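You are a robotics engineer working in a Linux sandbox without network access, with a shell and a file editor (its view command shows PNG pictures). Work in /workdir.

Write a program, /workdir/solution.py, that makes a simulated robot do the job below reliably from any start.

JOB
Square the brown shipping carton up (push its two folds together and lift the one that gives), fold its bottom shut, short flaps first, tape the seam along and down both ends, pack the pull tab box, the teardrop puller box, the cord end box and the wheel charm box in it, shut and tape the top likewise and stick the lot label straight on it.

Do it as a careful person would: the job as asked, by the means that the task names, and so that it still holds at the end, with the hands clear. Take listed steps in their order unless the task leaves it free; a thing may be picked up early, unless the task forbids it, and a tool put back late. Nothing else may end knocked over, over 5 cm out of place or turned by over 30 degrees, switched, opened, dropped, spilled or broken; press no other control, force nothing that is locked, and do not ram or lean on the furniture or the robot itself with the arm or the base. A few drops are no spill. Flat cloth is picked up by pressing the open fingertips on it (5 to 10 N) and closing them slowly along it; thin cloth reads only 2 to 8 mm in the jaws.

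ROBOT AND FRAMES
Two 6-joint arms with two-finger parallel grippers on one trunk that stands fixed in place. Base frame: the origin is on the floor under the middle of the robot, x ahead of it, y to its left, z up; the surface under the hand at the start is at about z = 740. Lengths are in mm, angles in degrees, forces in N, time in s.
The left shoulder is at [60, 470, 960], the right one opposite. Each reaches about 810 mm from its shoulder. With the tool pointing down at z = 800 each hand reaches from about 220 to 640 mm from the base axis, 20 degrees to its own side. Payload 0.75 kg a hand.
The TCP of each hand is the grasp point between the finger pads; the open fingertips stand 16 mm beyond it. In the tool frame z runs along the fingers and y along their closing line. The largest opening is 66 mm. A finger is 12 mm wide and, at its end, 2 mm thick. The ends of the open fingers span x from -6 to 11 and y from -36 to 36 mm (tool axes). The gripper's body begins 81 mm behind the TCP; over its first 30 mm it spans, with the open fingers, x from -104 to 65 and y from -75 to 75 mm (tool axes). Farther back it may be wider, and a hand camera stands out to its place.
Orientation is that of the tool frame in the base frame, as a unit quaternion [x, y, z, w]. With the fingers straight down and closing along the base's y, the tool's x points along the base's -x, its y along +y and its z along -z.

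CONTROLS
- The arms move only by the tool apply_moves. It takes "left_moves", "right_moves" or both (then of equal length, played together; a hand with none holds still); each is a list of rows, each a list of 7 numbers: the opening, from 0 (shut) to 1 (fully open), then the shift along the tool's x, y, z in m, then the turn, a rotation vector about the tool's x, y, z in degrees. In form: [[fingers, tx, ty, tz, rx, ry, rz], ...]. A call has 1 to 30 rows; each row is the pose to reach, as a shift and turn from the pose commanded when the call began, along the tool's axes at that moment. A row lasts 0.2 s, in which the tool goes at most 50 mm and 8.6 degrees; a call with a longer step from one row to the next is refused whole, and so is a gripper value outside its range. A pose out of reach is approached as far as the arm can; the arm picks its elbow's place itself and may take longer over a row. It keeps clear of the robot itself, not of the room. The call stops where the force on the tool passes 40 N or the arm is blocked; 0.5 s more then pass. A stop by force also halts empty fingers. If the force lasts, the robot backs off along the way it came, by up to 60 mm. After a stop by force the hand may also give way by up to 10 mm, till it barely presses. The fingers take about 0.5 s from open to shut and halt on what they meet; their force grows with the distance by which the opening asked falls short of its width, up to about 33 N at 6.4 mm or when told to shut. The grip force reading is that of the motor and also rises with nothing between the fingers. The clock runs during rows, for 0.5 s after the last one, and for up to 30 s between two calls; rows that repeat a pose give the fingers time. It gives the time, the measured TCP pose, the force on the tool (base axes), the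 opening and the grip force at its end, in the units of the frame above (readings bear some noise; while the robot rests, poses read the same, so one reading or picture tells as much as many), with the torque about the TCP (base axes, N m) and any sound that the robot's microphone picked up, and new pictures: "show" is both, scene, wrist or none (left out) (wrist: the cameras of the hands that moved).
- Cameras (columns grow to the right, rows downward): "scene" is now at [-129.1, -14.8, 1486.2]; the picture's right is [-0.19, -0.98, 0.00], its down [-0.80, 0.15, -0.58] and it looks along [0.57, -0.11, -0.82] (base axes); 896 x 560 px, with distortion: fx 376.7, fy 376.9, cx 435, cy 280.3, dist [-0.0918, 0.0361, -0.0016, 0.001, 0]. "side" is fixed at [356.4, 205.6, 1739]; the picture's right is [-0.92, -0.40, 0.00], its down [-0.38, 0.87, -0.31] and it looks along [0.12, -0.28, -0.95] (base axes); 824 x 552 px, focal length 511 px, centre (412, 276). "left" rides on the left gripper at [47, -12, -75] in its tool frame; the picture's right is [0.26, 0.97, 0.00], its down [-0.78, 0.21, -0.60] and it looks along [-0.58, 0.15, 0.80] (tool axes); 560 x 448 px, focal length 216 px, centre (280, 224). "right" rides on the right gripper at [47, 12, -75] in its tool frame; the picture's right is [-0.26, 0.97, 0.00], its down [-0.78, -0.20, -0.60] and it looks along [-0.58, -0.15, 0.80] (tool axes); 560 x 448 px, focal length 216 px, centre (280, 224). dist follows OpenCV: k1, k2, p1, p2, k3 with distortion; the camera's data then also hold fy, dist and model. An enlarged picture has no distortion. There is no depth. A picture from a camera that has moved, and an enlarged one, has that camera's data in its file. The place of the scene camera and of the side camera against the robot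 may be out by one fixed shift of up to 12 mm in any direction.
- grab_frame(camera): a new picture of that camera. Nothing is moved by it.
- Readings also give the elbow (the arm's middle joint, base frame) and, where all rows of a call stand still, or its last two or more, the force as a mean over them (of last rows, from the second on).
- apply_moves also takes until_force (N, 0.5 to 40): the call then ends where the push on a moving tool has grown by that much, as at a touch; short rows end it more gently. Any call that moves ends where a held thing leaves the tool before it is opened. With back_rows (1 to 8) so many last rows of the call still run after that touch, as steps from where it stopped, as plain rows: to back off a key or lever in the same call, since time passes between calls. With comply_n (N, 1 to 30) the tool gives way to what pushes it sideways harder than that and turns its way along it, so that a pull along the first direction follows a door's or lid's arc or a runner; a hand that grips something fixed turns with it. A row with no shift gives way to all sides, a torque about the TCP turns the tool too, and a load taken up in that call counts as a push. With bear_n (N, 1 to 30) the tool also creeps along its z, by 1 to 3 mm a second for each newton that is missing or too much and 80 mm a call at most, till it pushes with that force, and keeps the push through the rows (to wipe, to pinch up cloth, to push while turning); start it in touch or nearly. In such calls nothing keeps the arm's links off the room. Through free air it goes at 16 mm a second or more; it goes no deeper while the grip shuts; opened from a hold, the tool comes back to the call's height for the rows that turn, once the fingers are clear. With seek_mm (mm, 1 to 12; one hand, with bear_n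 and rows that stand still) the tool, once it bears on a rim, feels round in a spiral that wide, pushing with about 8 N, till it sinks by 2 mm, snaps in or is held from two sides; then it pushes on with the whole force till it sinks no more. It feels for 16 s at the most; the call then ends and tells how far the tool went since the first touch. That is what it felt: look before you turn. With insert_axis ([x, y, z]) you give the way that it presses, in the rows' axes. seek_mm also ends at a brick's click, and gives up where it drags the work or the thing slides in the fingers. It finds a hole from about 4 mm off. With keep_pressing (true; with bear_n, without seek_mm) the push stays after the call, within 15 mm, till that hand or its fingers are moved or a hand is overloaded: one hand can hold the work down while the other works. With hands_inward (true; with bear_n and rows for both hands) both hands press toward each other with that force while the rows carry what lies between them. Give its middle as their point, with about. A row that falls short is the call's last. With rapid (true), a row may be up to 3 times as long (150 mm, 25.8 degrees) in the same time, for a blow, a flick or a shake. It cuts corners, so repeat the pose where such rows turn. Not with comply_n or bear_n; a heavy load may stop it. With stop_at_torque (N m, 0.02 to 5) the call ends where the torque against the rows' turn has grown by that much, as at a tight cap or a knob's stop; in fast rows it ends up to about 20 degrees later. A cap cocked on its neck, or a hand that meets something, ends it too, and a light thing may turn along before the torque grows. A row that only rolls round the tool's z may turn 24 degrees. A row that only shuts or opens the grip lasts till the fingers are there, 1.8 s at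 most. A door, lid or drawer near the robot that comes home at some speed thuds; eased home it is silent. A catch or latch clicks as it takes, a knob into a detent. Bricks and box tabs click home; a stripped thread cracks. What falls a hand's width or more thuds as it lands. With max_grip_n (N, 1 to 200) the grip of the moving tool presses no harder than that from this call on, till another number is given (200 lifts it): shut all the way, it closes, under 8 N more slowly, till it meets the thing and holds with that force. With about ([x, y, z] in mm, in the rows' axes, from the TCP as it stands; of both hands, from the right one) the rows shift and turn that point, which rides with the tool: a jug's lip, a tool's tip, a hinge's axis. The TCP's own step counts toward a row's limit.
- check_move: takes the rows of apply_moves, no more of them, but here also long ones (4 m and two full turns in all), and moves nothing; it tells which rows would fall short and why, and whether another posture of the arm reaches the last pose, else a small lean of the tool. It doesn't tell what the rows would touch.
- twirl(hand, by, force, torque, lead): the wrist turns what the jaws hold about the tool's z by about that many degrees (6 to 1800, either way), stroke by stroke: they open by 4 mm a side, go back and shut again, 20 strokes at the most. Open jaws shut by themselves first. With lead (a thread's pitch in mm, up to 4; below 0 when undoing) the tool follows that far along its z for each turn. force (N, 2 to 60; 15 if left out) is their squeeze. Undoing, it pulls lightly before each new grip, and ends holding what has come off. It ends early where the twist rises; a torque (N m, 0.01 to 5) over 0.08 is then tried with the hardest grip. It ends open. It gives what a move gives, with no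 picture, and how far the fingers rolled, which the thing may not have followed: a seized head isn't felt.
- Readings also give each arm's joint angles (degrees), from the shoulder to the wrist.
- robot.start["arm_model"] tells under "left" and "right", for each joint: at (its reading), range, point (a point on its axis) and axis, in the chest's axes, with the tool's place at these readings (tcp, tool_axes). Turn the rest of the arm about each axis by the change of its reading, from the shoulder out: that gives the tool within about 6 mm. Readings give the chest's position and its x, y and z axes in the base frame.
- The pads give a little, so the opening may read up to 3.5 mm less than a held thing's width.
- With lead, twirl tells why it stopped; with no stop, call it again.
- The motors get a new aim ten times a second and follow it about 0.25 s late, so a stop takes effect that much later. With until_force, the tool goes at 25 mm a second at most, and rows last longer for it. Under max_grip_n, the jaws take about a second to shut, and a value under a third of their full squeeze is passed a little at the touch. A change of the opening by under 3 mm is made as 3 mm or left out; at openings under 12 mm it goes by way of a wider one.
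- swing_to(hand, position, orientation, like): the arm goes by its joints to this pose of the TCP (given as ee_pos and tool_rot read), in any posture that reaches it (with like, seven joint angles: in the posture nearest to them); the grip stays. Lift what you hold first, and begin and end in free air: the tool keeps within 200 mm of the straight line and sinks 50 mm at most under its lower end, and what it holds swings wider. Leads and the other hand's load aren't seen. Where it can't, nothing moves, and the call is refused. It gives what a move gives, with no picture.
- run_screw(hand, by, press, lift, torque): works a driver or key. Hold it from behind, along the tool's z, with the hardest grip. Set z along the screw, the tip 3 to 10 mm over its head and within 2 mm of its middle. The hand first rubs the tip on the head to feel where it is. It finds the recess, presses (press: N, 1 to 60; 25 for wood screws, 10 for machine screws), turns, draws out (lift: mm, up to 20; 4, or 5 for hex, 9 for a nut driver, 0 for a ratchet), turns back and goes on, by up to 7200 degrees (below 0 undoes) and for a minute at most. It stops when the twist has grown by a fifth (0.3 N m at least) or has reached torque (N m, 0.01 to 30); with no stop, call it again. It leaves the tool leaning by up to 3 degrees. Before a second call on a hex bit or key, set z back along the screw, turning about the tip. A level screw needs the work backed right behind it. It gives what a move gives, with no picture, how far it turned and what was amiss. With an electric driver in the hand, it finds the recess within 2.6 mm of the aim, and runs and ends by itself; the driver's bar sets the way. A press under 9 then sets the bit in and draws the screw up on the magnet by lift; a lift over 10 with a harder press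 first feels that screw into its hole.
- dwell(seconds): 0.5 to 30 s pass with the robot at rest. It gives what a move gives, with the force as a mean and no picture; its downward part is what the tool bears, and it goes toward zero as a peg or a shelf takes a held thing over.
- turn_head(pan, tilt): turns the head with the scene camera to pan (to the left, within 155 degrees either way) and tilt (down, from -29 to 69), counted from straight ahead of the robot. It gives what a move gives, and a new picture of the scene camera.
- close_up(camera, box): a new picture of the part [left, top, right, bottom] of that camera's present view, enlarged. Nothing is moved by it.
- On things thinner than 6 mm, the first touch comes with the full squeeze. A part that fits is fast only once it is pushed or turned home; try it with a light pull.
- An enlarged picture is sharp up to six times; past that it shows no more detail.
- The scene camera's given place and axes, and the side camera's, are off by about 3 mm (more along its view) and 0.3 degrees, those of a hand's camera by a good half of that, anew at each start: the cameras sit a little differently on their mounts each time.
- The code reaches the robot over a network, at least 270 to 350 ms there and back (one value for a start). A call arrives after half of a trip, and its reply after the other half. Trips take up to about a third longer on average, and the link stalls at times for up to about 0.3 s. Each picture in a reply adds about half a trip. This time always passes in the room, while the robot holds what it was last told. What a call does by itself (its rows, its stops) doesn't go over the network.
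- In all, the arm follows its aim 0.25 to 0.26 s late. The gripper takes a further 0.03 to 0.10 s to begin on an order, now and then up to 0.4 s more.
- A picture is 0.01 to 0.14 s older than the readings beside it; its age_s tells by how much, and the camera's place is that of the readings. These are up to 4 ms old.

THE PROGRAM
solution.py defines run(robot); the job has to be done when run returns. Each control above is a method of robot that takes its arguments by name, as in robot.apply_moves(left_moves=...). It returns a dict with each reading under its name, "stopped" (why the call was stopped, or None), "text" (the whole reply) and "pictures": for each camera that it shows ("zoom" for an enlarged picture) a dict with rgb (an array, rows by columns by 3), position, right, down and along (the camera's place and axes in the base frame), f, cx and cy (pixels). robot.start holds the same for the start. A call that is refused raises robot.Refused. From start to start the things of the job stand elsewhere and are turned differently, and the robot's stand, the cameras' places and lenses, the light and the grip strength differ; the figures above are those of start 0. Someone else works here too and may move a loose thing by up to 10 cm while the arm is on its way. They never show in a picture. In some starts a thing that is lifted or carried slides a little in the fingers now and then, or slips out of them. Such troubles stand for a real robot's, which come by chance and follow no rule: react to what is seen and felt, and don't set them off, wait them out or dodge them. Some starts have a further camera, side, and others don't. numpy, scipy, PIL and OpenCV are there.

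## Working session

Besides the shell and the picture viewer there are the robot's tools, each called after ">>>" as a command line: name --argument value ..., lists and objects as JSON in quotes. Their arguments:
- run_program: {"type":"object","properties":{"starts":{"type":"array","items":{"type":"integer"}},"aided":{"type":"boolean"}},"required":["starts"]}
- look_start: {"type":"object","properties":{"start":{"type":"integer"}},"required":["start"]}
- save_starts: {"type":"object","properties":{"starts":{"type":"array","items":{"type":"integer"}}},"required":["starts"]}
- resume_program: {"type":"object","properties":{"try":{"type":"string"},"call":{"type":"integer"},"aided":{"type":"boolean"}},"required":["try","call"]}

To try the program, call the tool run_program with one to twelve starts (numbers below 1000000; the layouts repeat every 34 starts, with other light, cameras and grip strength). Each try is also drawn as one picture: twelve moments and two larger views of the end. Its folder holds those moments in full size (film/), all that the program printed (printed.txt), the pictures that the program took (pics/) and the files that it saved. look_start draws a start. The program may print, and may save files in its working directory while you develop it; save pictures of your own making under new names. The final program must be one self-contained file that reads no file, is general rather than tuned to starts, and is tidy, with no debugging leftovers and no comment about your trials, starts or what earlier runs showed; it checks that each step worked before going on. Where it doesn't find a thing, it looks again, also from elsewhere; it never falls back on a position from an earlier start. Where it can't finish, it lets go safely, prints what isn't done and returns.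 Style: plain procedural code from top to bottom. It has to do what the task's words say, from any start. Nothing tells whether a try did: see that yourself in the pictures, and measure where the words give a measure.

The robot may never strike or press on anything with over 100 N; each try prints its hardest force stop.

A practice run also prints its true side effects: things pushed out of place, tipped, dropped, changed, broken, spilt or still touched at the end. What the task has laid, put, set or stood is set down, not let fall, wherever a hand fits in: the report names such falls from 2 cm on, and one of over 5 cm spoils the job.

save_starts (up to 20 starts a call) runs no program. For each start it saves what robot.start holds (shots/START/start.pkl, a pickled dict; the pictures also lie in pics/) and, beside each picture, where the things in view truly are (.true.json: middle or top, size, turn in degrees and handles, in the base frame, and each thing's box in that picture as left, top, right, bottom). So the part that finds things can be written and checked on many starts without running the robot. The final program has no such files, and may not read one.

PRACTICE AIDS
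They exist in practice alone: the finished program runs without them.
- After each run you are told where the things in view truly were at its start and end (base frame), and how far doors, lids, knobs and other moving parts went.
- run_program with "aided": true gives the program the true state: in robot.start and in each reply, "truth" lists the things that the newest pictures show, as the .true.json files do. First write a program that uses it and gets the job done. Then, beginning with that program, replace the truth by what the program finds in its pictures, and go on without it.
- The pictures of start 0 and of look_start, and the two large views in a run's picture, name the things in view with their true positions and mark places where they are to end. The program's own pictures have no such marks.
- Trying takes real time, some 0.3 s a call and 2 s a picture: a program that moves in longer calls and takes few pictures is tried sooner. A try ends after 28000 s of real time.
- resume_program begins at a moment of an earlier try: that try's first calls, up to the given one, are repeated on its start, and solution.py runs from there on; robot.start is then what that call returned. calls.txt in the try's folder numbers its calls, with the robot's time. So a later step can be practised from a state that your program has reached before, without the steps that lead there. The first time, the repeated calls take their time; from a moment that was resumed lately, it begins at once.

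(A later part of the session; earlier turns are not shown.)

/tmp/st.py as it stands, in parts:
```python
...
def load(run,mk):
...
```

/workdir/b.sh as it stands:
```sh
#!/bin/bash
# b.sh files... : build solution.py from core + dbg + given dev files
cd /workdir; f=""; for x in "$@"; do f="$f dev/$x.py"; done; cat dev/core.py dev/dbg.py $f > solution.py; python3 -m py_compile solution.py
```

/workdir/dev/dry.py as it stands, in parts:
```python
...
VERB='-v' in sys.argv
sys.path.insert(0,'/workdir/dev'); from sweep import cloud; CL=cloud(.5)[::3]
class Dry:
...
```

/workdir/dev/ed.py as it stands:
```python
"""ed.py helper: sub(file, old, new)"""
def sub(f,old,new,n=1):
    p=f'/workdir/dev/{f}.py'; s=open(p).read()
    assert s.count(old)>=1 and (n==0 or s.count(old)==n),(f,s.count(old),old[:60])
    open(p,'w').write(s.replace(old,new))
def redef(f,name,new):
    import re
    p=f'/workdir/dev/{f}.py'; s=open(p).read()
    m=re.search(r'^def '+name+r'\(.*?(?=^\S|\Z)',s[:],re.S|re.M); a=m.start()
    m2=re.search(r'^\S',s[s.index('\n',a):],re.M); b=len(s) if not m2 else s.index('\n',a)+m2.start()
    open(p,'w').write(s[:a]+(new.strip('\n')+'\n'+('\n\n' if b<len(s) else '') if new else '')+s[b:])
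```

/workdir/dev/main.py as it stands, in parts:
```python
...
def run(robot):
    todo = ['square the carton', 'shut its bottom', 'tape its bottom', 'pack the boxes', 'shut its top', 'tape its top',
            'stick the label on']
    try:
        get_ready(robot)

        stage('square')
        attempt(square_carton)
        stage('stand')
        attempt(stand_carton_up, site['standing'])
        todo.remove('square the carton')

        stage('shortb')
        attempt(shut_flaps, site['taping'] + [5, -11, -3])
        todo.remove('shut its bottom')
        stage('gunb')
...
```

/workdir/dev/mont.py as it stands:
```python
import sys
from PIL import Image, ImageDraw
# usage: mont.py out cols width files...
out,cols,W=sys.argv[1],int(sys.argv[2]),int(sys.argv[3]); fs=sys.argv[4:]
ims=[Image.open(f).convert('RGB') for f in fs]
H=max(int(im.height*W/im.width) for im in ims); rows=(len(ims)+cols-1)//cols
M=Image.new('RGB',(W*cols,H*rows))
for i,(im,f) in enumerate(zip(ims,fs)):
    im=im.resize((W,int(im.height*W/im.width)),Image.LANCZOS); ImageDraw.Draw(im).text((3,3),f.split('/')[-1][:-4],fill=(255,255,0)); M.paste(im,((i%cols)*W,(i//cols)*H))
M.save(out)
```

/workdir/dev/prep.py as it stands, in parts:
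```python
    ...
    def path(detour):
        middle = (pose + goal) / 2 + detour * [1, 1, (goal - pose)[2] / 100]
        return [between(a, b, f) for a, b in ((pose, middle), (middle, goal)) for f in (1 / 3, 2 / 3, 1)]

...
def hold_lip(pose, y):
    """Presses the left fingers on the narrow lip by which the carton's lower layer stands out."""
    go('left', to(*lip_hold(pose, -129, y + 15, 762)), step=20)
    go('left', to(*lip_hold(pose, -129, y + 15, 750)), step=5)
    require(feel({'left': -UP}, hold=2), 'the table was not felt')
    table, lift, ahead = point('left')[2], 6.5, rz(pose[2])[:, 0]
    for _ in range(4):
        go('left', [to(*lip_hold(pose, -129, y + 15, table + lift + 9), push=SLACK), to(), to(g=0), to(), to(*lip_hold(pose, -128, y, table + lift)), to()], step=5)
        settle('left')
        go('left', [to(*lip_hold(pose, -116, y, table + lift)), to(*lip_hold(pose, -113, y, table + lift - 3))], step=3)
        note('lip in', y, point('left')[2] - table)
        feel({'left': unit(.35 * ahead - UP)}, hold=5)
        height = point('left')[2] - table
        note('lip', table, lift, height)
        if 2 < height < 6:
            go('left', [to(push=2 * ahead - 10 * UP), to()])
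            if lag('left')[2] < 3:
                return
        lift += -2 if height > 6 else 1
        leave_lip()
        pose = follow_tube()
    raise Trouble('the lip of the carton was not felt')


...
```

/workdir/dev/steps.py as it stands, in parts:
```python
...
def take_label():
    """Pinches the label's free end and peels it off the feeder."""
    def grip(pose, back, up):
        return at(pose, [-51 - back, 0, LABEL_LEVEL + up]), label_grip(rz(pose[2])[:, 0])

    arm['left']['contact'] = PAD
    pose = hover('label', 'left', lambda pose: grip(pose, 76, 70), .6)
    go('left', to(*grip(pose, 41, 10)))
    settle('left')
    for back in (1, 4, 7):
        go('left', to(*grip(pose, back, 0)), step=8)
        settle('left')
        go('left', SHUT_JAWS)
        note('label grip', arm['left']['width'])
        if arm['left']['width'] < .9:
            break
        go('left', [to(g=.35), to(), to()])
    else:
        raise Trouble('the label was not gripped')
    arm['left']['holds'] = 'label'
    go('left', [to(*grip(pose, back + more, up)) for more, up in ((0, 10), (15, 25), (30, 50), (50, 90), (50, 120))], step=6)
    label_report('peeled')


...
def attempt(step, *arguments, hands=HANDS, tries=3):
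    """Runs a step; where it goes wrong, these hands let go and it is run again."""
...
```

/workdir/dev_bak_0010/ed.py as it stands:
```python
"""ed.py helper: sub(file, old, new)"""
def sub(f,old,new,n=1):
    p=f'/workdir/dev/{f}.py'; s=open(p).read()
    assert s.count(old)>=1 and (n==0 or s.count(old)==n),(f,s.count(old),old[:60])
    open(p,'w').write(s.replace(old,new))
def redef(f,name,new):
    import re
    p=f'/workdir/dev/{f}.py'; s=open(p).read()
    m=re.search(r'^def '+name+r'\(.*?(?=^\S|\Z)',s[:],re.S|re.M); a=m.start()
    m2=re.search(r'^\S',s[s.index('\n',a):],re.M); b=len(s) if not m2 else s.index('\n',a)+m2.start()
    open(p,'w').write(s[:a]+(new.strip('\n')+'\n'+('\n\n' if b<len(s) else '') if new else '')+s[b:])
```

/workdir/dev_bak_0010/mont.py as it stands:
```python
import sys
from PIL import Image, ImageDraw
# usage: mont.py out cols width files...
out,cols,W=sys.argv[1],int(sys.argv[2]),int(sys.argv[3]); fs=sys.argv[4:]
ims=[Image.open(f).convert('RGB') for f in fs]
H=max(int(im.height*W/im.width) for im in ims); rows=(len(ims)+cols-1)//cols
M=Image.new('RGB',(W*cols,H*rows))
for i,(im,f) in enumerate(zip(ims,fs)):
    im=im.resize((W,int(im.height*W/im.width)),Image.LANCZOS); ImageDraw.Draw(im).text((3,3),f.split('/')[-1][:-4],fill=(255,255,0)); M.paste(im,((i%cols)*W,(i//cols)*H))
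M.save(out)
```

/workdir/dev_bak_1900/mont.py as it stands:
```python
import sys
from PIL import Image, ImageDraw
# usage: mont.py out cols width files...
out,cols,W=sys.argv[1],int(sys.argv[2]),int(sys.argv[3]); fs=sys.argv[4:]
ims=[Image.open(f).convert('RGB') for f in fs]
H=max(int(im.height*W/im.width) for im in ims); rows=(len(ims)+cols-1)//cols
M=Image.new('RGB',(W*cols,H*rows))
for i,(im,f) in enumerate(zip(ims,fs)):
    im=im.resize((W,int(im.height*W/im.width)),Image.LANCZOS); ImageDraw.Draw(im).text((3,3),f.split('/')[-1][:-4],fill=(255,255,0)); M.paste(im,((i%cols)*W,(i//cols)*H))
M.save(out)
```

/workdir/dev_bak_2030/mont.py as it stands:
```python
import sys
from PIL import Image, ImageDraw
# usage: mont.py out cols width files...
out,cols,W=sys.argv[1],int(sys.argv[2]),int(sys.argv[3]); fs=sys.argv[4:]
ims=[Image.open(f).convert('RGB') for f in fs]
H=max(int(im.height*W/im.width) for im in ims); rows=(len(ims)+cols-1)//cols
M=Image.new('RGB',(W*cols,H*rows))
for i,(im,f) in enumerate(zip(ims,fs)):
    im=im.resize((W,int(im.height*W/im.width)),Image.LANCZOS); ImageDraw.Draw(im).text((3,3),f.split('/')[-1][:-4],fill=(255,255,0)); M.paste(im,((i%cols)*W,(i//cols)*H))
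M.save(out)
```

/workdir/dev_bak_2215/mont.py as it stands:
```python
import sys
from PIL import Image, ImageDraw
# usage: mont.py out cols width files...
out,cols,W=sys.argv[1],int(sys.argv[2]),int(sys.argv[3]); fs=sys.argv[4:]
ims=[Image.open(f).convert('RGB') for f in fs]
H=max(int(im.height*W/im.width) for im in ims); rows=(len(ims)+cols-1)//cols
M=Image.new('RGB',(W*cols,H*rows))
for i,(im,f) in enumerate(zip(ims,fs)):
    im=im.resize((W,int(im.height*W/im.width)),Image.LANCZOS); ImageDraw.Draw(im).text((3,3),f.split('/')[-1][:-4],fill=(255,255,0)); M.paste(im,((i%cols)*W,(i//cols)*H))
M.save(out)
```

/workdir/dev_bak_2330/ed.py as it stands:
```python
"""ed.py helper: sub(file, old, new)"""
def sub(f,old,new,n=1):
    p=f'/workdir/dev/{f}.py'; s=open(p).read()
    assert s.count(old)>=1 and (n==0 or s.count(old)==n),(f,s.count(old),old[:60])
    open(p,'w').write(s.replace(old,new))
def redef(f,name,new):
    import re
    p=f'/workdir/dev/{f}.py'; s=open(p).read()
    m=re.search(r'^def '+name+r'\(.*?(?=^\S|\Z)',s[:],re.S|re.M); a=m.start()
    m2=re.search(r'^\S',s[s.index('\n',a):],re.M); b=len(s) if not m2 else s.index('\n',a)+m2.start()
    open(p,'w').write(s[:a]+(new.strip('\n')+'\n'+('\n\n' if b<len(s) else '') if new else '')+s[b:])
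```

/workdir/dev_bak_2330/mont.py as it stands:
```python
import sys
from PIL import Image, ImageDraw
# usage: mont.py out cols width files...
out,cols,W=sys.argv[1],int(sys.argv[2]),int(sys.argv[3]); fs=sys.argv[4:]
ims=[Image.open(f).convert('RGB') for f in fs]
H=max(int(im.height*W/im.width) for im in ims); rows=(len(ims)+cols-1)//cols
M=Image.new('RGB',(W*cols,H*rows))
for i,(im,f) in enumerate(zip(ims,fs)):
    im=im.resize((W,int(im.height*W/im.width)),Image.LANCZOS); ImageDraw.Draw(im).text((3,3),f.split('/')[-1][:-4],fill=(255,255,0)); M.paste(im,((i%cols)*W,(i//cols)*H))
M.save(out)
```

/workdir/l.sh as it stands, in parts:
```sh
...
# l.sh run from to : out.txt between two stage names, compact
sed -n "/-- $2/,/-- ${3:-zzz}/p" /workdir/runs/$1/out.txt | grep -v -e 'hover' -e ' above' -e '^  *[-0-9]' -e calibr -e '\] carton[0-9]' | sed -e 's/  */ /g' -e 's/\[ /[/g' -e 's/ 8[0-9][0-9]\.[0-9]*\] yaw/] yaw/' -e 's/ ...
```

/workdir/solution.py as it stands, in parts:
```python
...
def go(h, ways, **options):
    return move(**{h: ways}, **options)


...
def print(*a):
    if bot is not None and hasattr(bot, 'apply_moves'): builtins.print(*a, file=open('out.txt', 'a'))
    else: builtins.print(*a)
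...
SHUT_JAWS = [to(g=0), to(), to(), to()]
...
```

```bash
cd /workdir && grep -h -E "^\[[0-9]+\] lip [0-9]" runs/{099,100,102,105,106}_*/out.txt | awk '{print $5}' | sort -n | tr '\n' ' '; echo; grep -E "Trying|TROUBLE|held up|limit at" runs/{102,105,106}_*/out.txt | sed 's/runs.//; s/.out.txt//; s/(the readings.*//; s/the force on the tool passed its//' | cut -c1-130
```

```text
-0.3 1.0 1.8 1.8 1.8 2.0 2.5 2.5 2.5 2.6 2.6 2.7 2.7 2.7 2.7 2.8 2.8 2.8 2.8 2.8 2.8 2.8 2.8 2.8 2.9 2.9 2.9 2.9 2.9 2.9 2.9 3.0 3.0 3.0 3.0 3.0 3.0 3.0 3.0 3.0 3.0 3.0 3.0 3.0 3.1 3.1 3.1 3.1 3.1 3.1 3.1 3.1 3.1 3.2 3.2 3.2 3.2 3.2 3.2 3.2 3.2 3.2 3.2 3.2 3.3 3.3 3.3 3.3 3.3 3.4 6.6 6.7 6.8 7.8 8.6 
102_start77:Trying again, as the tape gun slipped out of the hand.
102_start77:Trying again, as the tape gun slipped out of the hand.
102_start77:TROUBLE Trouble('the tape gun slipped out of the hand') ['run:2234', 'attempt:2270', 'attempt:1695', 'tape_up:1415', '
102_start78:Trying again, as an end wall was not felt.
102_start78:Trying again, as the pull tab box was not found.
102_start78:Trying again, as the pull tab box was not found.
102_start78:TROUBLE Trouble('the pull tab box was not found') ['run:2241', 'attempt:2270', 'attempt:1695', 'pack_box:1537', 'park_
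102_start79:   >> stopped in row 2 (left hand):  limit at 40 N 
102_start79:   >> stopped in row 2 (left hand):  limit at 40 N 
102_start79:   >> stopped in row 2 (left hand):  limit at 40 N 
102_start79:   >> stopped in row 2 (left hand):  limit at 40 N 
102_start79:   >> stopped in row 4 (left hand):  limit at 47 N 
102_start79:Trying again, as stopped in row 4 (left hand):  limit at 47 N 
102_start83:Trying again, as the pull tab box slipped out of the hand.
102_start83:   >> stopped in row 5 (right hand):  limit at 40 N 
102_start83:   >> stopped in row 2 (right hand):  limit at 40 N 
102_start83:   >> stopped in row 2 (right hand):  limit at 40 N 
102_start83:   >> stopped in row 2 (right hand):  limit at 40 N 
102_start83:Trying again, as stopped in row 2 (right hand):  limit at 40 N 
102_start83:   >> stopped in row 3 (right hand):  limit at 40 N 
102_start83:   >> stopped in row 3 (right hand):  limit at 40 N 
102_start83:   >> stopped in row 3 (right hand):  limit at 40 N 
102_start83:   >> stopped in row 3 (right hand):  limit at 40 N 
102_start83:Setting down was held up, as stopped in row 3 (right hand):  limit at 40 N 
102_start83:   >> stopped in row 3 (right hand):  limit at 40 N 
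102_start83:   >> stopped in row 3 (right hand):  limit at 40 N 
102_start83:   >> stopped in row 3 (right hand):  limit at 40 N 
102_start83:   >> stopped in row 3 (right hand):  limit at 40 N 
102_start83:Setting down was held up, as stopped in row 3 (right hand):  limit at 40 N 
102_start83:   >> stopped in row 3 (right hand):  limit at 40 N 
102_start83:   >> stopped in row 3 (right hand):  limit at 40 N 
102_start83:   >> stopped in row 3 (right hand):  limit at 40 N 
102_start83:   >> stopped in row 3 (right hand):  limit at 40 N 
102_start83:Setting down was held up, as stopped in row 3 (right hand):  limit at 40 N 
102_start83:   >> stopped in row 3 (right hand):  limit at 40 N 
102_start83:   >> stopped in row 3 (right hand):  limit at 40 N 
102_start83:   >> stopped in row 4 (right hand):  limit at 40 N 
102_start83:   >> stopped in row 3 (right hand):  limit at 40 N 
102_start83:Setting down was held up, as stopped in row 3 (right hand):  limit at 40 N 
102_start83:   >> stopped in row 4 (right hand):  limit at 40 N 
102_start83:   >> stopped in row 4 (right hand):  limit at 40 N 
102_start83:   >> stopped in row 4 (right hand):  limit at 40 N 
102_start83:   >> stopped in row 4 (right hand):  limit at 40 N 
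102_start83:Setting down was held up, as stopped in row 4 (right hand):  limit at 40 N 
102_start83:Trying again, as the tape gun was not found.
102_start83:TROUBLE Trouble('the tape gun was not found') ['run:2250', 'attempt:2270', 'attempt:1695', 'tape_up:1413', 'take_gun:1
102_start85:Trying again, as the pull tab box slipped out of the hand.
102_start86:Trying again, as the label was not gripped.
105_start89:Trying again, as the pull tab box slipped out of the hand.
105_start92:   >> stopped in row 11 (left hand):  limit at 40 N 
105_start92:Trying again, as the wheel charm box was not found.
105_start92:Trying again, as the wheel charm box was not found.
105_start92:TROUBLE Trouble('the wheel charm box was not found') ['run:2272', 'attempt:2301', 'attempt:1724', 'pack_box:1564', 'pa
105_start93:Trying again, as the cord end box slipped out of the hand.
105_start93:Trying again, as the pull tab box slipped out of the hand.
105_start93:   >> stopped in row 6 (right hand):  limit at 40 N 
105_start93:Trying again, as an end wall was not felt.
105_start93:   >> stopped in row 8 (right hand):  limit at 40 N 
105_start95:Trying again, as the label was not gripped.
105_start96:Trying again, as an end wall was not felt.
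105_start96:Trying again, as a pose was out of reach.
105_start96:Setting down was held up, as the tape gun slipped out of the hand.
105_start96:   >> stopped in row 5 (right hand):  limit at 47 N 
105_start96:TROUBLE Trouble('stopped in row 5 (right hand):  limit at 47 N 
105_start96:Stopped, as stopped in row 5 (right hand):  limit at 47 N 
105_start98:   >> stopped in row 6 (right hand):  limit at 40 N 
105_start98:Trying again, as stopped in row 6 (right hand):  limit at 40 N 
105_start98:   >> stopped in row 6 (right hand):  limit at 44 N 
105_start98:Trying again, as stopped in row 6 (right hand):  limit at 44 N 
105_start98:   >> stopped in row 6 (right hand):  limit at 45 N 
105_start98:TROUBLE Trouble('stopped in row 6 (right hand):  limit at 45 N 
105_start98:Stopped, as stopped in row 6 (right hand):  limit at 45 N 
106_start100:Trying again, as a pose was out of reach.
106_start100:Trying again, as the label was not found.
106_start100:TROUBLE Trouble('the label was not found') ['run:2306', 'attempt:2320', 'attempt:1736', 'label_carton:1680', 'take_la
106_start101:   >> stopped in row 1 (left hand):  limit at 40 N 
106_start101:Trying again, as the lip of the carton was not felt.
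106_start101:Trying again, as the lip of the carton was not felt.
106_start102:Trying again, as the carton does not stand where it should.
106_start102:Trying again, as the carton does not look as it should.
106_start102:TROUBLE Trouble('the carton does not look as it should') ['run:2277', 'attempt:2320', 'attempt:1736', 'stand_carton_u
106_start103:Trying again, as the teardrop puller box slipped out of the hand.
106_start104:Trying again, as the cord end box slipped out of the hand.
106_start106:   >> stopped in row 9 (right hand):  limit at 40 N 
106_start107:Trying again, as the teardrop puller box slipped out of the hand.
106_start108:Trying again, as there is no room to grip the teardrop puller box.
106_start108:Trying again, as a pose was out of reach.
106_start108:   >> stopped in row 1 (left hand):  limit at 40 N 
106_start108:The hands were held up, as stopped in row 1 (left hand):  limit at 40 N 
106_start108:Trying again, as a pose was out of reach.
106_start108:Trying again, as a pose was out of reach.
106_start108:TROUBLE Trouble('a pose was out of reach') ['run:2291', 'attempt:2320', 'attempt:1736', 'pack_box:1573', 'park_box:20
106_start98:   >> stopped in row 4 (left hand):  limit at 40 N 
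106_start99:Trying again, as the carton does not look as it should.
106_start99:Trying again, as the label was not gripped.
```

```bash
cd /workdir && for r in 102_start86 105_start95 106_start99; do grep -E "label grip|peeled|label was" runs/$r/out.txt | cut -c1-140; grep -E "take_label" runs/$r/log.txt | sed 's/label_carton:[0-9]* //' | cut -c1-150 | sed -n '4,40p' | awk 'NR%1==0' | grep -v "settle" | head -22; done; grep -h "label grip" runs/10[0256]*/out.txt | awk '{print $4}' | sort -n | uniq -c
```

```text
[1358] label grip 2.0
[1367] label grip 2.8
[1373] label grip 1.6
Trying again, as the label was not gripped.
[1453] label grip 0.0
[1460] peeled [170.8 161.9 960. ] yaw -87.6 38 [928. 993.] w 0.0
1355 take_label:1561 l [540 13 815] e[-0.3 -1.5 0.7] r[-0 0 -0] F[-9 14 6] w40.0 q[59 64 52 -76 59 -162]
1358 take_label:1563 l [540 13 815] e[1.6 -0.7 6.9] r[-0 -1 0] F[-5 3 8] w2.0 q[59 65 52 -77 60 -161]
1360 take_label:1567 l [540 13 815] e[2.5 1.3 2.8] r[-1 -0 1] F[-2 3 4] w23.0 q[58 65 51 -76 60 -162]
1361 take_label:1561 l [537 13 815] e[-0.8 0.6 -1.3] r[0 0 0] F[12 -18 -10] w23.0 q[59 64 53 -76 60 -162]
1367 take_label:1563 l [537 13 815] e[2.1 1.6 5.3] r[0 -2 0] F[-3 1 7] w2.8 q[59 64 53 -78 61 -161]
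1368 take_label:1567 l [537 13 815] e[3.2 4.1 0.8] r[0 -1 1] F[1 -1 4] w22.8 q[59 64 53 -77 60 -161]
1369 take_label:1561 l [534 13 815] e[0.5 1.6 0.6] r[0 -0 0] F[10 -18 -9] w22.8 q[59 64 54 -77 60 -161]
1373 take_label:1563 l [534 13 815] e[1.7 -2 7.9] r[-0 -1 -0] F[-4 2 7] w1.6 q[59 64 53 -78 60 -161]
1374 take_label:1567 l [534 13 815] e[-0.3 -1.8 0.4] r[-1 -0 -0] F[-7 13 6] w23.6 q[59 64 53 -77 60 -161]
1430 take_label:1557 hover:886 l [360 -4 982] e[-2.5 1.2 0.6] r[0 0 0] F[2 -2 -5] w66.0 q[43 22 107 113 48 -113]
1441 take_label:1557 hover:887 l [454 -1 885] e[0.8 -1.8 -0.2] r[-0 0 -0] F[0 1 3] w40.0 q[67 50 67 -74 66 -160]
1443 take_label:1558 l [491 4 825] e[2 -1.6 1.6] r[-1 0 0] F[-7 13 4] w40.0 q[63 59 61 -77 62 -157]
1448 take_label:1561 l [530 9 815] e[-0.6 -0.6 2.7] r[-0 -0 -0] F[-9 13 6] w40.0 q[60 63 55 -78 59 -160]
1453 take_label:1563 l [530 9 815] e[2.3 -1.5 13.2] r[-1 -1 -0] F[3 -8 -1] w0.0 q[60 62 55 -78 59 -160]
1458 take_label:1571 l [481 3 935] e[-0 -0.1 1.2] r[-0 -0 0] F[2 -4 -7] w0.0 q[65 47 63 -72 66 -168]
1460 take_label:1572 l [481 3 990] e[-0.6 -0.6 1.2] r[-0 0 -0] F[4 -7 -5] w0.0 q[65 43 59 -69 68 -176]
[1286] label grip 1.9
[1293] label grip 2.7
[1301] label grip 2.5
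Trying again, as the label was not gripped.
[1351] label grip 0.2
[1358] peeled [218.5 219.6 959. ] yaw 66.2 39 [926. 992.] w 0.2
1280 take_label:1588 l [549 174 815] e[0.7 -0.6 1.1] r[-0 0 -0] F[-7 6 5] w39.5 q[43 42 102 -120 42 -124]
1286 take_label:1590 l [549 174 815] e[1 -0.7 6.4] r[-0 -1 0] F[-5 1 11] w1.9 q[43 41 103 -120 43 -123]
1288 take_label:1594 l [549 174 815] e[-1.6 0.3 -3.1] r[-0 0 -0] F[-0 1 5] w22.8 q[43 42 103 -120 42 -123]
1289 take_label:1588 l [546 174 815] e[0.2 1.4 -0.9] r[0 -0 0] F[8 -7 -9] w22.8 q[43 42 103 -120 43 -123]
1293 take_label:1590 l [546 174 815] e[0.6 0.8 4.3] r[-0 -1 1] F[-3 1 8] w2.7 q[43 41 103 -120 44 -123]
1295 take_label:1594 l [546 174 815] e[-1 0.9 0.2] r[-0 -0 0] F[1 0 3] w22.6 q[43 42 103 -120 43 -123]
1296 take_label:1588 l [543 174 815] e[-0.7 1 -0.8] r[-0 -0 1] F[8 -6 -8] w22.6 q[43 41 104 -119 43 -123]
1301 take_label:1590 l [543 174 815] e[2.3 -1.4 5.2] r[-0 -1 -0] F[-11 5 10] w2.5 q[43 41 103 -120 43 -123]
1303 take_label:1594 l [543 174 815] e[2 -2 1.8] r[-0 -0 -0] F[-0 1 3] w23.6 q[43 41 103 -120 42 -123]
1326 take_label:1584 hover:908 l [240 520 1040] e[1.2 0 2 ] r[0 -0 0] F[2 0 -4] w36.5 q[-14 -31 121 -0 90 -14]
1337 take_label:1584 hover:909 l [443 183 885] e[0.3 1 0.5] r[-0 -0 0] F[1 -1 4] w39.5 q[54 22 123 -108 49 -127]
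1340 take_label:1585 l [478 182 825] e[1 0.2 2.4] r[-0 -0 0] F[-4 6 6] w39.5 q[49 34 117 -119 49 -117]
1346 take_label:1588 l [518 179 815] e[1.3 -0.8 0.7] r[-0 0 -0] F[-7 6 4] w39.5 q[45 39 109 -122 45 -119]
1351 take_label:1590 l [518 179 815] e[1.3 -3 2.7] r[-0 -1 0] F[-2 0 3] w0.2 q[45 39 109 -121 46 -120]
1357 take_label:1598 l [469 182 935] e[0.2 -0.2 0.1] r[-0 -0 -0] F[2 -0 -8] w0.2 q[50 17 118 -103 43 -139]
1358 take_label:1599 l [469 182 990] e[-0 -1.1 0.6] r[-0 -0 -0] F[1 -1 -7] w0.2 q[50 10 115 -92 42 -154]
[1351] label grip 3.1
[1360] label grip 3.7
[1368] label grip 2.4
Trying again, as the label was not gripped.
[1417] label grip 0.3
1348 take_label:1600 l [553 59 815] e[-0.4 1 -0.5] r[-0 0 0] F[-9 11 6] w40.1 q[53 54 75 -92 47 -148]
1351 take_label:1602 l [553 59 815] e[0.8 -0.3 3.3] r[0 -1 0] F[-10 9 8] w3.1 q[53 54 75 -93 47 -148]
1353 take_label:1606 l [553 59 815] e[3.3 -0.1 4.6] r[-0 -1 0] F[-1 1 3] w23.1 q[53 54 74 -93 47 -148]
1354 take_label:1600 l [550 59 815] e[0.9 -0.1 -0.7] r[-0 -0 0] F[10 -13 -10] w23.1 q[53 54 75 -93 47 -147]
1360 take_label:1602 l [550 59 815] e[1.3 1.1 1.7] r[0 -1 0] F[-8 7 7] w3.7 q[54 54 75 -93 48 -148]
1362 take_label:1606 l [550 59 815] e[2.7 2.4 1.9] r[-0 -1 1] F[-5 5 4] w22.8 q[53 54 75 -93 48 -148]
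1363 take_label:1600 l [547 59 815] e[0.4 1.8 -1.4] r[-0 -0 1] F[10 -13 -10] w22.8 q[54 54 76 -93 47 -147]
1368 take_label:1602 l [547 59 815] e[0.1 -3.5 1.7] r[0 -0 -0] F[-12 14 8] w2.4 q[54 53 76 -93 47 -148]
1370 take_label:1606 l [547 59 815] e[2.6 -3.4 3.2] r[-0 -0 -1] F[-3 4 4] w23.5 q[54 53 75 -93 47 -148]
1392 take_label:1596 hover:908 l [240 520 1040] e[-1.8 0.2 0.1] r[-0 0 0] F[5 1 2] w36.4 q[-15 -33 122 0 91 -14]
1403 take_label:1596 hover:909 l [481 63 885] e[-0.9 -0.5 0.8] r[-0 0 0] F[-0 -1 4] w39.4 q[60 38 90 -88 52 -149]
1405 take_label:1597 l [512 60 825] e[0.9 1.6 1.5] r[-0 -0 0] F[-7 9 6] w39.4 q[57 49 83 -93 50 -144]
1411 take_label:1600 l [552 59 815] e[-0.7 -0.1 0.8] r[0 -0 -0] F[-9 10 6] w39.4 q[53 54 75 -93 47 -148]
1417 take_label:1602 l [552 59 815] e[2.5 0.5 12.8] r[-0 -1 0] F[-4 4 -1] w0.3 q[53 53 75 -92 47 -149]
1422 take_label:1610 l [502 60 935] e[1 -1.2 0.6] r[-0 -0 -0] F[1 0 -7] w0.3 q[58 36 84 -82 51 -160]
1424 take_label:1611 l [502 60 990] e[0.6 -0 -0.2] r[-0 -0 0] F[1 -1 -7] w0.3 q[58 31 81 -76 52 -169]
     24 0.0
      5 0.1
      3 0.2
      2 0.3
      2 0.7
      1 0.8
      2 1.1
      2 1.2
      1 1.4
      1 1.5
      1 1.6
      1 1.9
      3 2.0
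      1 2.2
      1 2.3
      2 2.4
      2 2.5
      1 2.6
      1 2.7
      2 2.8
      1 3.1
      1 3.7
```

```bash
cd /workdir && for r in runs/{099,100,102,105,106}_*; do echo -n "$(basename $r | sed 's/start//'):"; grep -h "label grip" $r/out.txt | awk '{printf " %s",$4}'; echo -n " | "; done; echo; ls runs/105_start95 | head -60 | tr '\n' ' '; ls runs/105_start95/pics | tail -40 | tr '\n' ' '; grep -A14 "take_label:1594" runs/105_start95/log.txt | tail -14 | cut -c1-170
```

```text
099_50: 0.1 | 099_51: 0.3 | 099_53: 0.0 | 099_55: | 099_56: 1.9 1.5 1.7 0.0 | 099_57: 0.0 | 099_58: 3.7 0.0 | 099_59: 0.0 | 099_60: 0.3 | 099_61: 0.1 | 099_62: 0.0 | 099_63: 0.2 | 100_64: | 100_65: 0.0 | 100_66: | 100_67: 0.1 | 100_68: 1.4 2.6 0.7 | 100_69: | 100_70: 0.0 | 100_71: 0.0 | 100_72: 0.0 | 100_73: 1.2 2.4 0.8 | 100_74: 0.0 | 100_75: 0.0 | 102_76: 2.0 0.3 | 102_77: | 102_78: | 102_79: 0.1 | 102_80: 0.0 | 102_81: 0.0 | 102_82: 0.0 | 102_83: | 102_84: 0.0 | 102_85: 1.2 0.0 | 102_86: 2.0 2.8 1.6 0.0 | 102_87: 2.2 0.2 | 105_77: 0.0 | 105_88: 0.0 | 105_89: 0.0 | 105_90: 0.0 | 105_91: 0.1 | 105_92: | 105_93: 0.1 | 105_94: 2.0 2.5 0.1 | 105_95: 1.9 2.7 2.5 0.2 | 105_96: | 105_97: 0.0 | 105_98: | 106_100: 0.0 | 106_101: 2.8 0.0 | 106_102: | 106_103: 0.0 | 106_104: 2.3 0.0 | 106_105: 0.0 | 106_106: 0.0 | 106_107: 0.7 | 106_108: | 106_92: 1.1 0.0 | 106_98: 1.5 1.1 0.2 | 106_99: 3.1 3.7 2.4 0.3 | 
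calls.txt carton01.pkl carton01.png carton02.pkl carton02.png carton03.pkl carton03.png carton04.pkl carton04.png carton05.pkl carton05.png carton06.pkl carton06.png carton07.pkl carton07.png carton08.pkl carton08.png carton09.pkl carton09.png carton10.pkl carton10.png carton11.pkl carton11.png carton12.pkl carton12.png carton13.pkl carton13.png carton14.pkl carton14.png carton16.pkl carton16.png carton20.pkl carton20.png carton21.pkl carton21.png carton22.pkl carton22.png carton23.pkl carton23.png carton24.pkl carton24.png carton25.pkl carton25.png carton26.pkl carton26.png carton27.pkl carton27.png carton28.pkl carton28.png carton29.pkl carton29.png carton30.pkl carton30.png carton31.pkl carton31.png carton32.pkl carton32.png carton33.pkl carton33.png carton34.pkl 866_zoom.json 866_zoom.png 867_zoom.json 867_zoom.png 871_zoom.json 871_zoom.png 872_zoom.json 872_zoom.png 884_scene.json 884_scene.png 885_left.json 885_left.png 888_zoom.json 888_zoom.png 889_scene.json 889_scene.png 891_scene.json 891_scene.png 892_left.json 892_left.png 893_zoom.json 893_zoom.png 899_scene.json 899_scene.png 900_left.json 900_left.png 910_scene.json 910_scene.png 911_left.json 911_left.png 914_zoom.json 914_zoom.png 915_scene.json 915_scene.png 916_zoom.json 916_zoom.png 917_scene.json 917_scene.png 918_zoom.json 918_zoom.png 1307 let_go:1710 l [502 176 1000] e[-0.8 -1.9 0.9] r[-0 -0 -0] F[1 -2 -6] w36.5 q[47 13 108 -89 39 -160] | r [240 -520 1040] e[-2 -0.1 -1.1] r[-0 -0 -0] F[0 0 -2] w65.7 q
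1310 label_carton:1664 label_on_carton:1653 rest:847 l [501 174 1001] e[-0.2 1 1.1] r[-0 -0 0] F[5 -5 -4] w36.5 q[47 13 108 -89 40 -159]
1321 label_carton:1664 label_on_carton:1653 rest:848 l [240 520 1040] e[1.2 -0.2 0.9] r[0 -0 0] F[2 0 -5] w36.5 q[-14 -31 121 -0 90 -14]
1326 label_carton:1668 take_label:1584 hover:908 l [240 520 1040] e[1.2 0 2 ] r[0 -0 0] F[2 0 -4] w36.5 q[-14 -31 121 -0 90 -14]
1337 label_carton:1668 take_label:1584 hover:909 l [443 183 885] e[0.3 1 0.5] r[-0 -0 0] F[1 -1 4] w39.5 q[54 22 123 -108 49 -127]
1340 label_carton:1668 take_label:1585 l [478 182 825] e[1 0.2 2.4] r[-0 -0 0] F[-4 6 6] w39.5 q[49 34 117 -119 49 -117]
1341 label_carton:1668 take_label:1586 settle:339 l [478 182 825] e[-2.3 -0.9 -4.4] r[-0 1 -1] F[1 -3 2] w39.5 q[49 35 117 -120 48 -117]
1342 label_carton:1668 take_label:1586 settle:339 l [478 182 825] e[1.5 -0 1.5] r[0 -1 0] F[0 -0 -8] w39.5 q[49 35 116 -119 49 -118]
1344 label_carton:1668 take_label:1586 settle:339 l [478 182 825] e[-0.4 -0.1 -0.3] r[-0 0 0] F[5 -6 -9] w39.5 q[49 35 117 -119 49 -117]
1346 label_carton:1668 take_label:1588 l [518 179 815] e[1.3 -0.8 0.7] r[-0 0 -0] F[-7 6 4] w39.5 q[45 39 109 -122 45 -119]
1347 label_carton:1668 take_label:1589 settle:339 l [518 179 815] e[-0.3 1.6 -0.6] r[0 -0 0] F[1 -1 4] w39.5 q[45 39 109 -121 45 -120]
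1348 label_carton:1668 take_label:1589 settle:339 l [518 179 815] e[-0.2 -1.5 -0.5] r[-0 0 -0] F[-5 4 3] w39.5 q[45 39 109 -122 45 -119]
1349 label_carton:1668 take_label:1589 settle:339 l [518 179 815] e[1.3 -0.2 1.1] r[-0 -1 0] F[-3 4 4] w39.5 q[45 39 109 -121 46 -119]
1351 label_carton:1668 take_label:1590 l [518 179 815] e[1.3 -3 2.7] r[-0 -1 0] F[-2 0 3] w0.2 q[45 39 109 -121 46 -120]
```

```bash
cd /workdir && cat > /tmp/q3.py <<'E'
import glob,re
for d in sorted(glob.glob('/workdir/runs/10[0256]_*')+glob.glob('/workdir/runs/099_*')):
    src=open(d+'/solution.py').read().split('\n')
    n=[i+1 for i,l in enumerate(src) if "go('left', SHUT_JAWS)" in l]
    if not n: continue
    L=[l for l in open(d+'/log.txt') if f'take_label:{n[0]} ' in l]
    o=open(d+'/out.txt').read()
    h=re.findall(r'hanging\d+ \[(.*?)\] share (\S+)',o)
    if L: print(d.split('start')[1],[(re.search(r'e\[(.*?)\]',l).group(1).split()[2],re.search(r' w(\S+)',l).group(1)) for l in L],[' '.join(x[0].split()[:3]) for x in h])
E
python3 /tmp/q3.py | tr -d "'"; python3 - <<'E'
import json,glob
t=json.load(open(sorted(glob.glob('/workdir/shots/3/pics/*scene.true.json'))[0]))
t=t if isinstance(t,list) else t.get('things',t)
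for x in t:
    if 'label' in x['name']: print(x)
E
```

```text
50 [(14.1, 0.1)] [5.1 5.2 -0.5]
51 [(12.6, 0.3)] [-9.4 3.6 -1.4]
53 [(11.2, 0.0)] [-2.7 3.1 -1.5]
56 [(3.9, 1.9), (2.2, 1.5), (-0.1, 1.7), (12.1, 0.0)] [4.7 -2.8 -1.8]
57 [(12.8, 0.0)] [21.9 -2.1 -1.2]
58 [(3, 3.7), (13.5, 0.0)] [5. -6.3 0.4]
59 [(10.6, 0.0)] [2.7 -1.1 -0.2]
60 [(11.6, 0.3)] [11.7 2.7 -0.2]
61 [(12, 0.1)] [-2.3 -1.7 -0.3]
62 [(11.3, 0.0)] [-7.6 3.6 -1.9]
63 [(10, 0.2)] [2.4 2.8 0.2]
65 [(10.9, 0.0)] [-4.8 1.5 -1.]
67 [(9.7, 0.1)] [5.6 3.8 -0.5]
68 [(10.3, 1.4), (5.9, 2.6), (12.3, 0.7)] [12.5 7.3 -4.4]
70 [(12.7, 0.0)] [4.7 3.8 -0.7]
71 [(13, 0.0)] [-4.9 2.8 -1.2]
72 [(11.7, 0.0)] [-1.8 6.3 -0.8]
73 [(3.9, 1.2), (-1.2, 2.4), (6.1, 0.8)] [12.4 4.5 -0.5]
74 [(13.6, 0.0)] [-5.5 3.4 -0.9]
75 [(12.6, 0.0)] [-7.2 -0.4 -2.1]
76 [(8.3, 2.0), (13.9, 0.3)] [4.6 0.8 -0.8]
79 [(10.6, 0.1)] [4.3 2.6 1.3]
80 [(11.1, 0.0)] [6.4 -2.4 0.9]
81 [(11.8, 0.0)] [3.9 4. 0.2]
82 [(11.3, 0.0)] [-3.6 0.6 -0.1]
84 [(12.7, 0.0)] [-6.3 6.6 -1.2]
85 [(8.3, 1.2), (12.8, 0.0)] [1.2 1.5 -0.3]
86 [(6.9, 2.0), (5.3, 2.8), (7.9, 1.6), (13.2, 0.0)] [4.7 1.8 1.1]
87 [(5, 2.2), (12.2, 0.2)] [4.5 3.7 -1.]
77 [(12.1, 0.0)] [0.5 4.7 -0.1]
88 [(11, 0.0)] [-10.3 -1.7 -1.1]
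89 [(12.8, 0.0)] [-6. -1.7 -2.]
90 [(12.3, 0.0)] [4.5 0.6 -0.5]
91 [(12, 0.1)] [0.6 -1.2 -0.1]
93 [(12.4, 0.1)] [5.7 4.3 1.]
94 [(2.6, 2.0), (2, 2.5), (11, 0.1)] [6.5 5.6 1.7]
95 [(6.4, 1.9), (4.3, 2.7), (5.2, 2.5), (2.7, 0.2)] [4.8 1.8 0.2]
97 [(12.2, 0.0)] [-2.6 -2.1 -0.2]
100 [(11.3, 0.0)] []
101 [(3.3, 2.8), (9.9, 0.0)] [4.9 2.5 -0.9]
103 [(13.1, 0.0)] [-0.6 1.8 -0.]
104 [(4.7, 2.3), (12.4, 0.0)] [6.5 1.6 0.1]
105 [(10.8, 0.0)] [-5.2 0.7 1.2]
106 [(11.7, 0.0)] [3.3 1.7 -0.2]
107 [(9.7, 0.7)] [11.8 1.7 0.9]
92 [(8.4, 1.1), (13.3, 0.0)] [4.9 -5.3 1.5]
98 [(6.5, 1.5), (9.4, 1.1), (13, 0.2)] [10.2 -2.4 -0.8]
99 [(3.3, 3.1), (1.7, 3.7), (1.7, 2.4), (12.8, 0.3)] [4.2 0.1 -0.9]
{'name': 'lot label', 'centre': [654.0, 165.0, 815.0], 'size': [76.0, 114.0, 0.0], 'yaw': -90.0, 'tilt': 0, 'foot_top_z': [814.0, 816.0], 'box': [482, 201, 521, 234]}
{'name': 'label feeder', 'centre': [680.0, 165.0, 777.0], 'size': [120.0, 118.0, 75.0], 'yaw': -90.0, 'tilt': 0, 'foot_top_z': [740.0, 815.0], 'box': [476, 194, 531, 248]}
```

```bash
cd /workdir && python3 - <<'E'
import glob,json,re
fs=sorted(glob.glob('runs/105_start95/pics/8[3-9]*_zoom.json'))
for f in fs:
    j=json.load(open(f)); print(f[-14:],[round(x) for x in j['position']],round(j['f']))
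E
ls runs/105_start95/film
```

```text
/833_zoom.json [415, 151, 933] 410
/861_zoom.json [-125, -10, 1490] 983
/863_zoom.json [-125, -10, 1490] 1494
/864_zoom.json [-125, -10, 1490] 2879
/865_zoom.json [-125, -10, 1490] 2879
/866_zoom.json [-125, -10, 1490] 1057
/867_zoom.json [-125, -10, 1490] 2801
/871_zoom.json [387, 155, 934] 407
/872_zoom.json [-125, -10, 1490] 2801
/888_zoom.json [-125, -10, 1490] 973
/893_zoom.json [-125, -10, 1490] 2798
00_0s.png
01_938s.png
02_1074s.png
03_1136s.png
04_1151s.png
05_1169s.png
06_1190s.png
07_1196s.png
08_1217s.png
09_1322s.png
10_1392s.png
11_1430s.png
```

```bash
cd /workdir/runs/105_start95/pics && ls | awk -F_ '$1>=825 && $1<=872' | grep png | tr '\n' ' '; python3 ../../../dev/mont.py ../../../v/a.png 2 600 833_zoom.png 871_zoom.png 867_zoom.png 872_zoom.png
```

```text
826_zoom.png 827_scene.png 828_zoom.png 829_zoom.png 833_zoom.png 861_zoom.png 862_scene.png 863_zoom.png 864_zoom.png 865_zoom.png 866_zoom.png 867_zoom.png 871_zoom.png 872_zoom.png 
```

View /workdir/v/a.png

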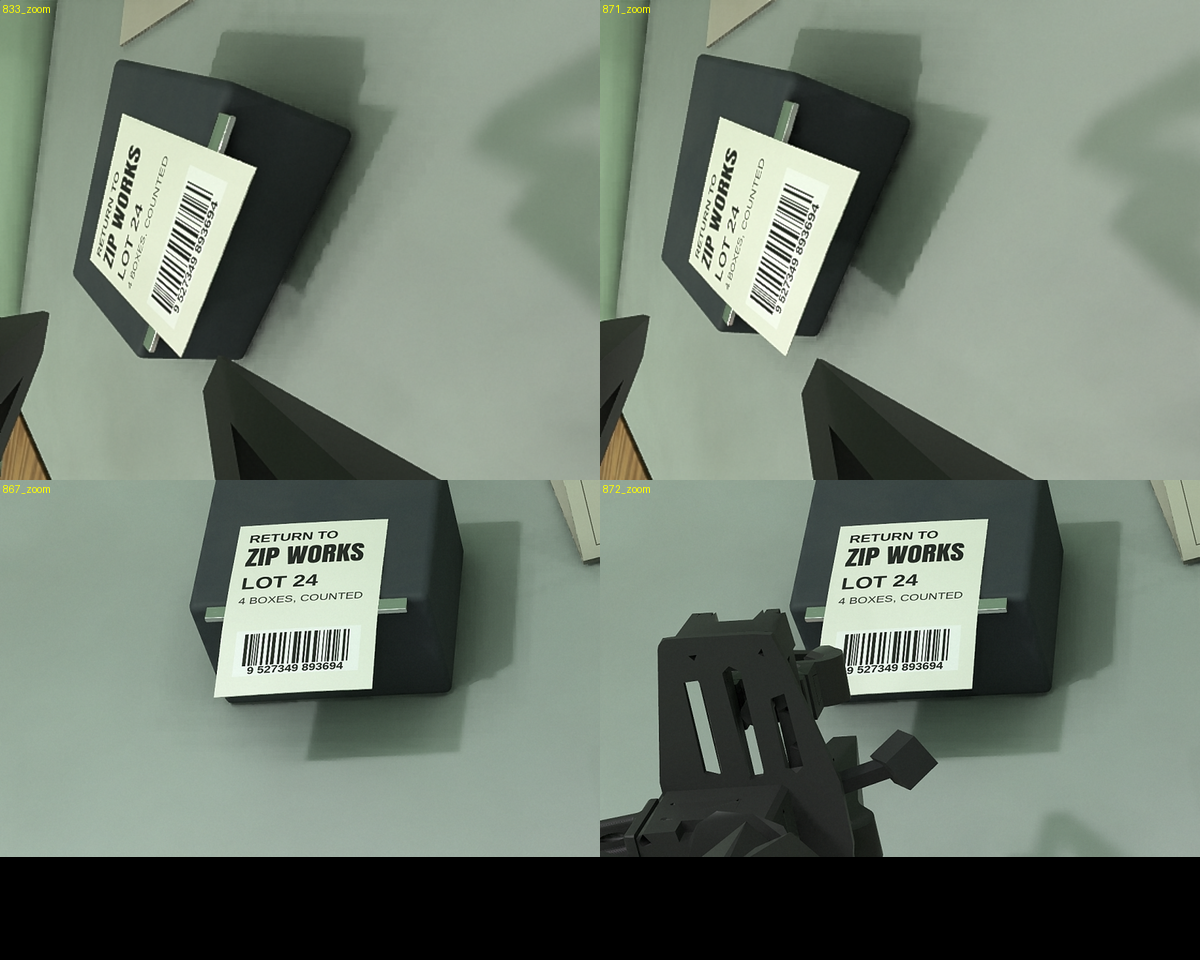

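```bash
cd /workdir && cat > /tmp/p3.py <<'E'
import sys; sys.path.insert(0,'/workdir/dev')
from ed import *
sub('steps',"    for back in (1, 4, 7):\n","    for back in (2.5, 6, 9, 12):\n")
sub('prep',"        if 2 < height < 6:\n","        if 1.5 < height < 6:\n")
sub('main',"attempt(square_carton)","attempt(square_carton, tries=4)")
E
python3 /tmp/p3.py; ./b.sh vision find steps prep main tail && (python3 dev/dry.py 6 32 2>&1 | tail -12 | cut -c1-200)
```

```text
== layout 6
L leave_tube:2150 leave_lip:2129 l [ 349. -137.  749.] [ 74.  58.  63. -65.  33. -20.] plate 171
L tape_up:1445 tape_seam:1381 r [ 428. -225.  782.] [  36.   17.  144. -165.   81.   -2.] fore 168
== layout 32
SLIDE cord end box [487.  15. 165.] [447.  15. 165.]
L leave_tube:2150 leave_lip:2129 l [ 357. -124.  752.] [ 72.  55.  70. -71.  26. -18.] plate 179
L tape_up:1445 tape_seam:1381 r [ 428. -225.  782.] [  36.   17.  144. -165.   81.   -2.] fore 168
```

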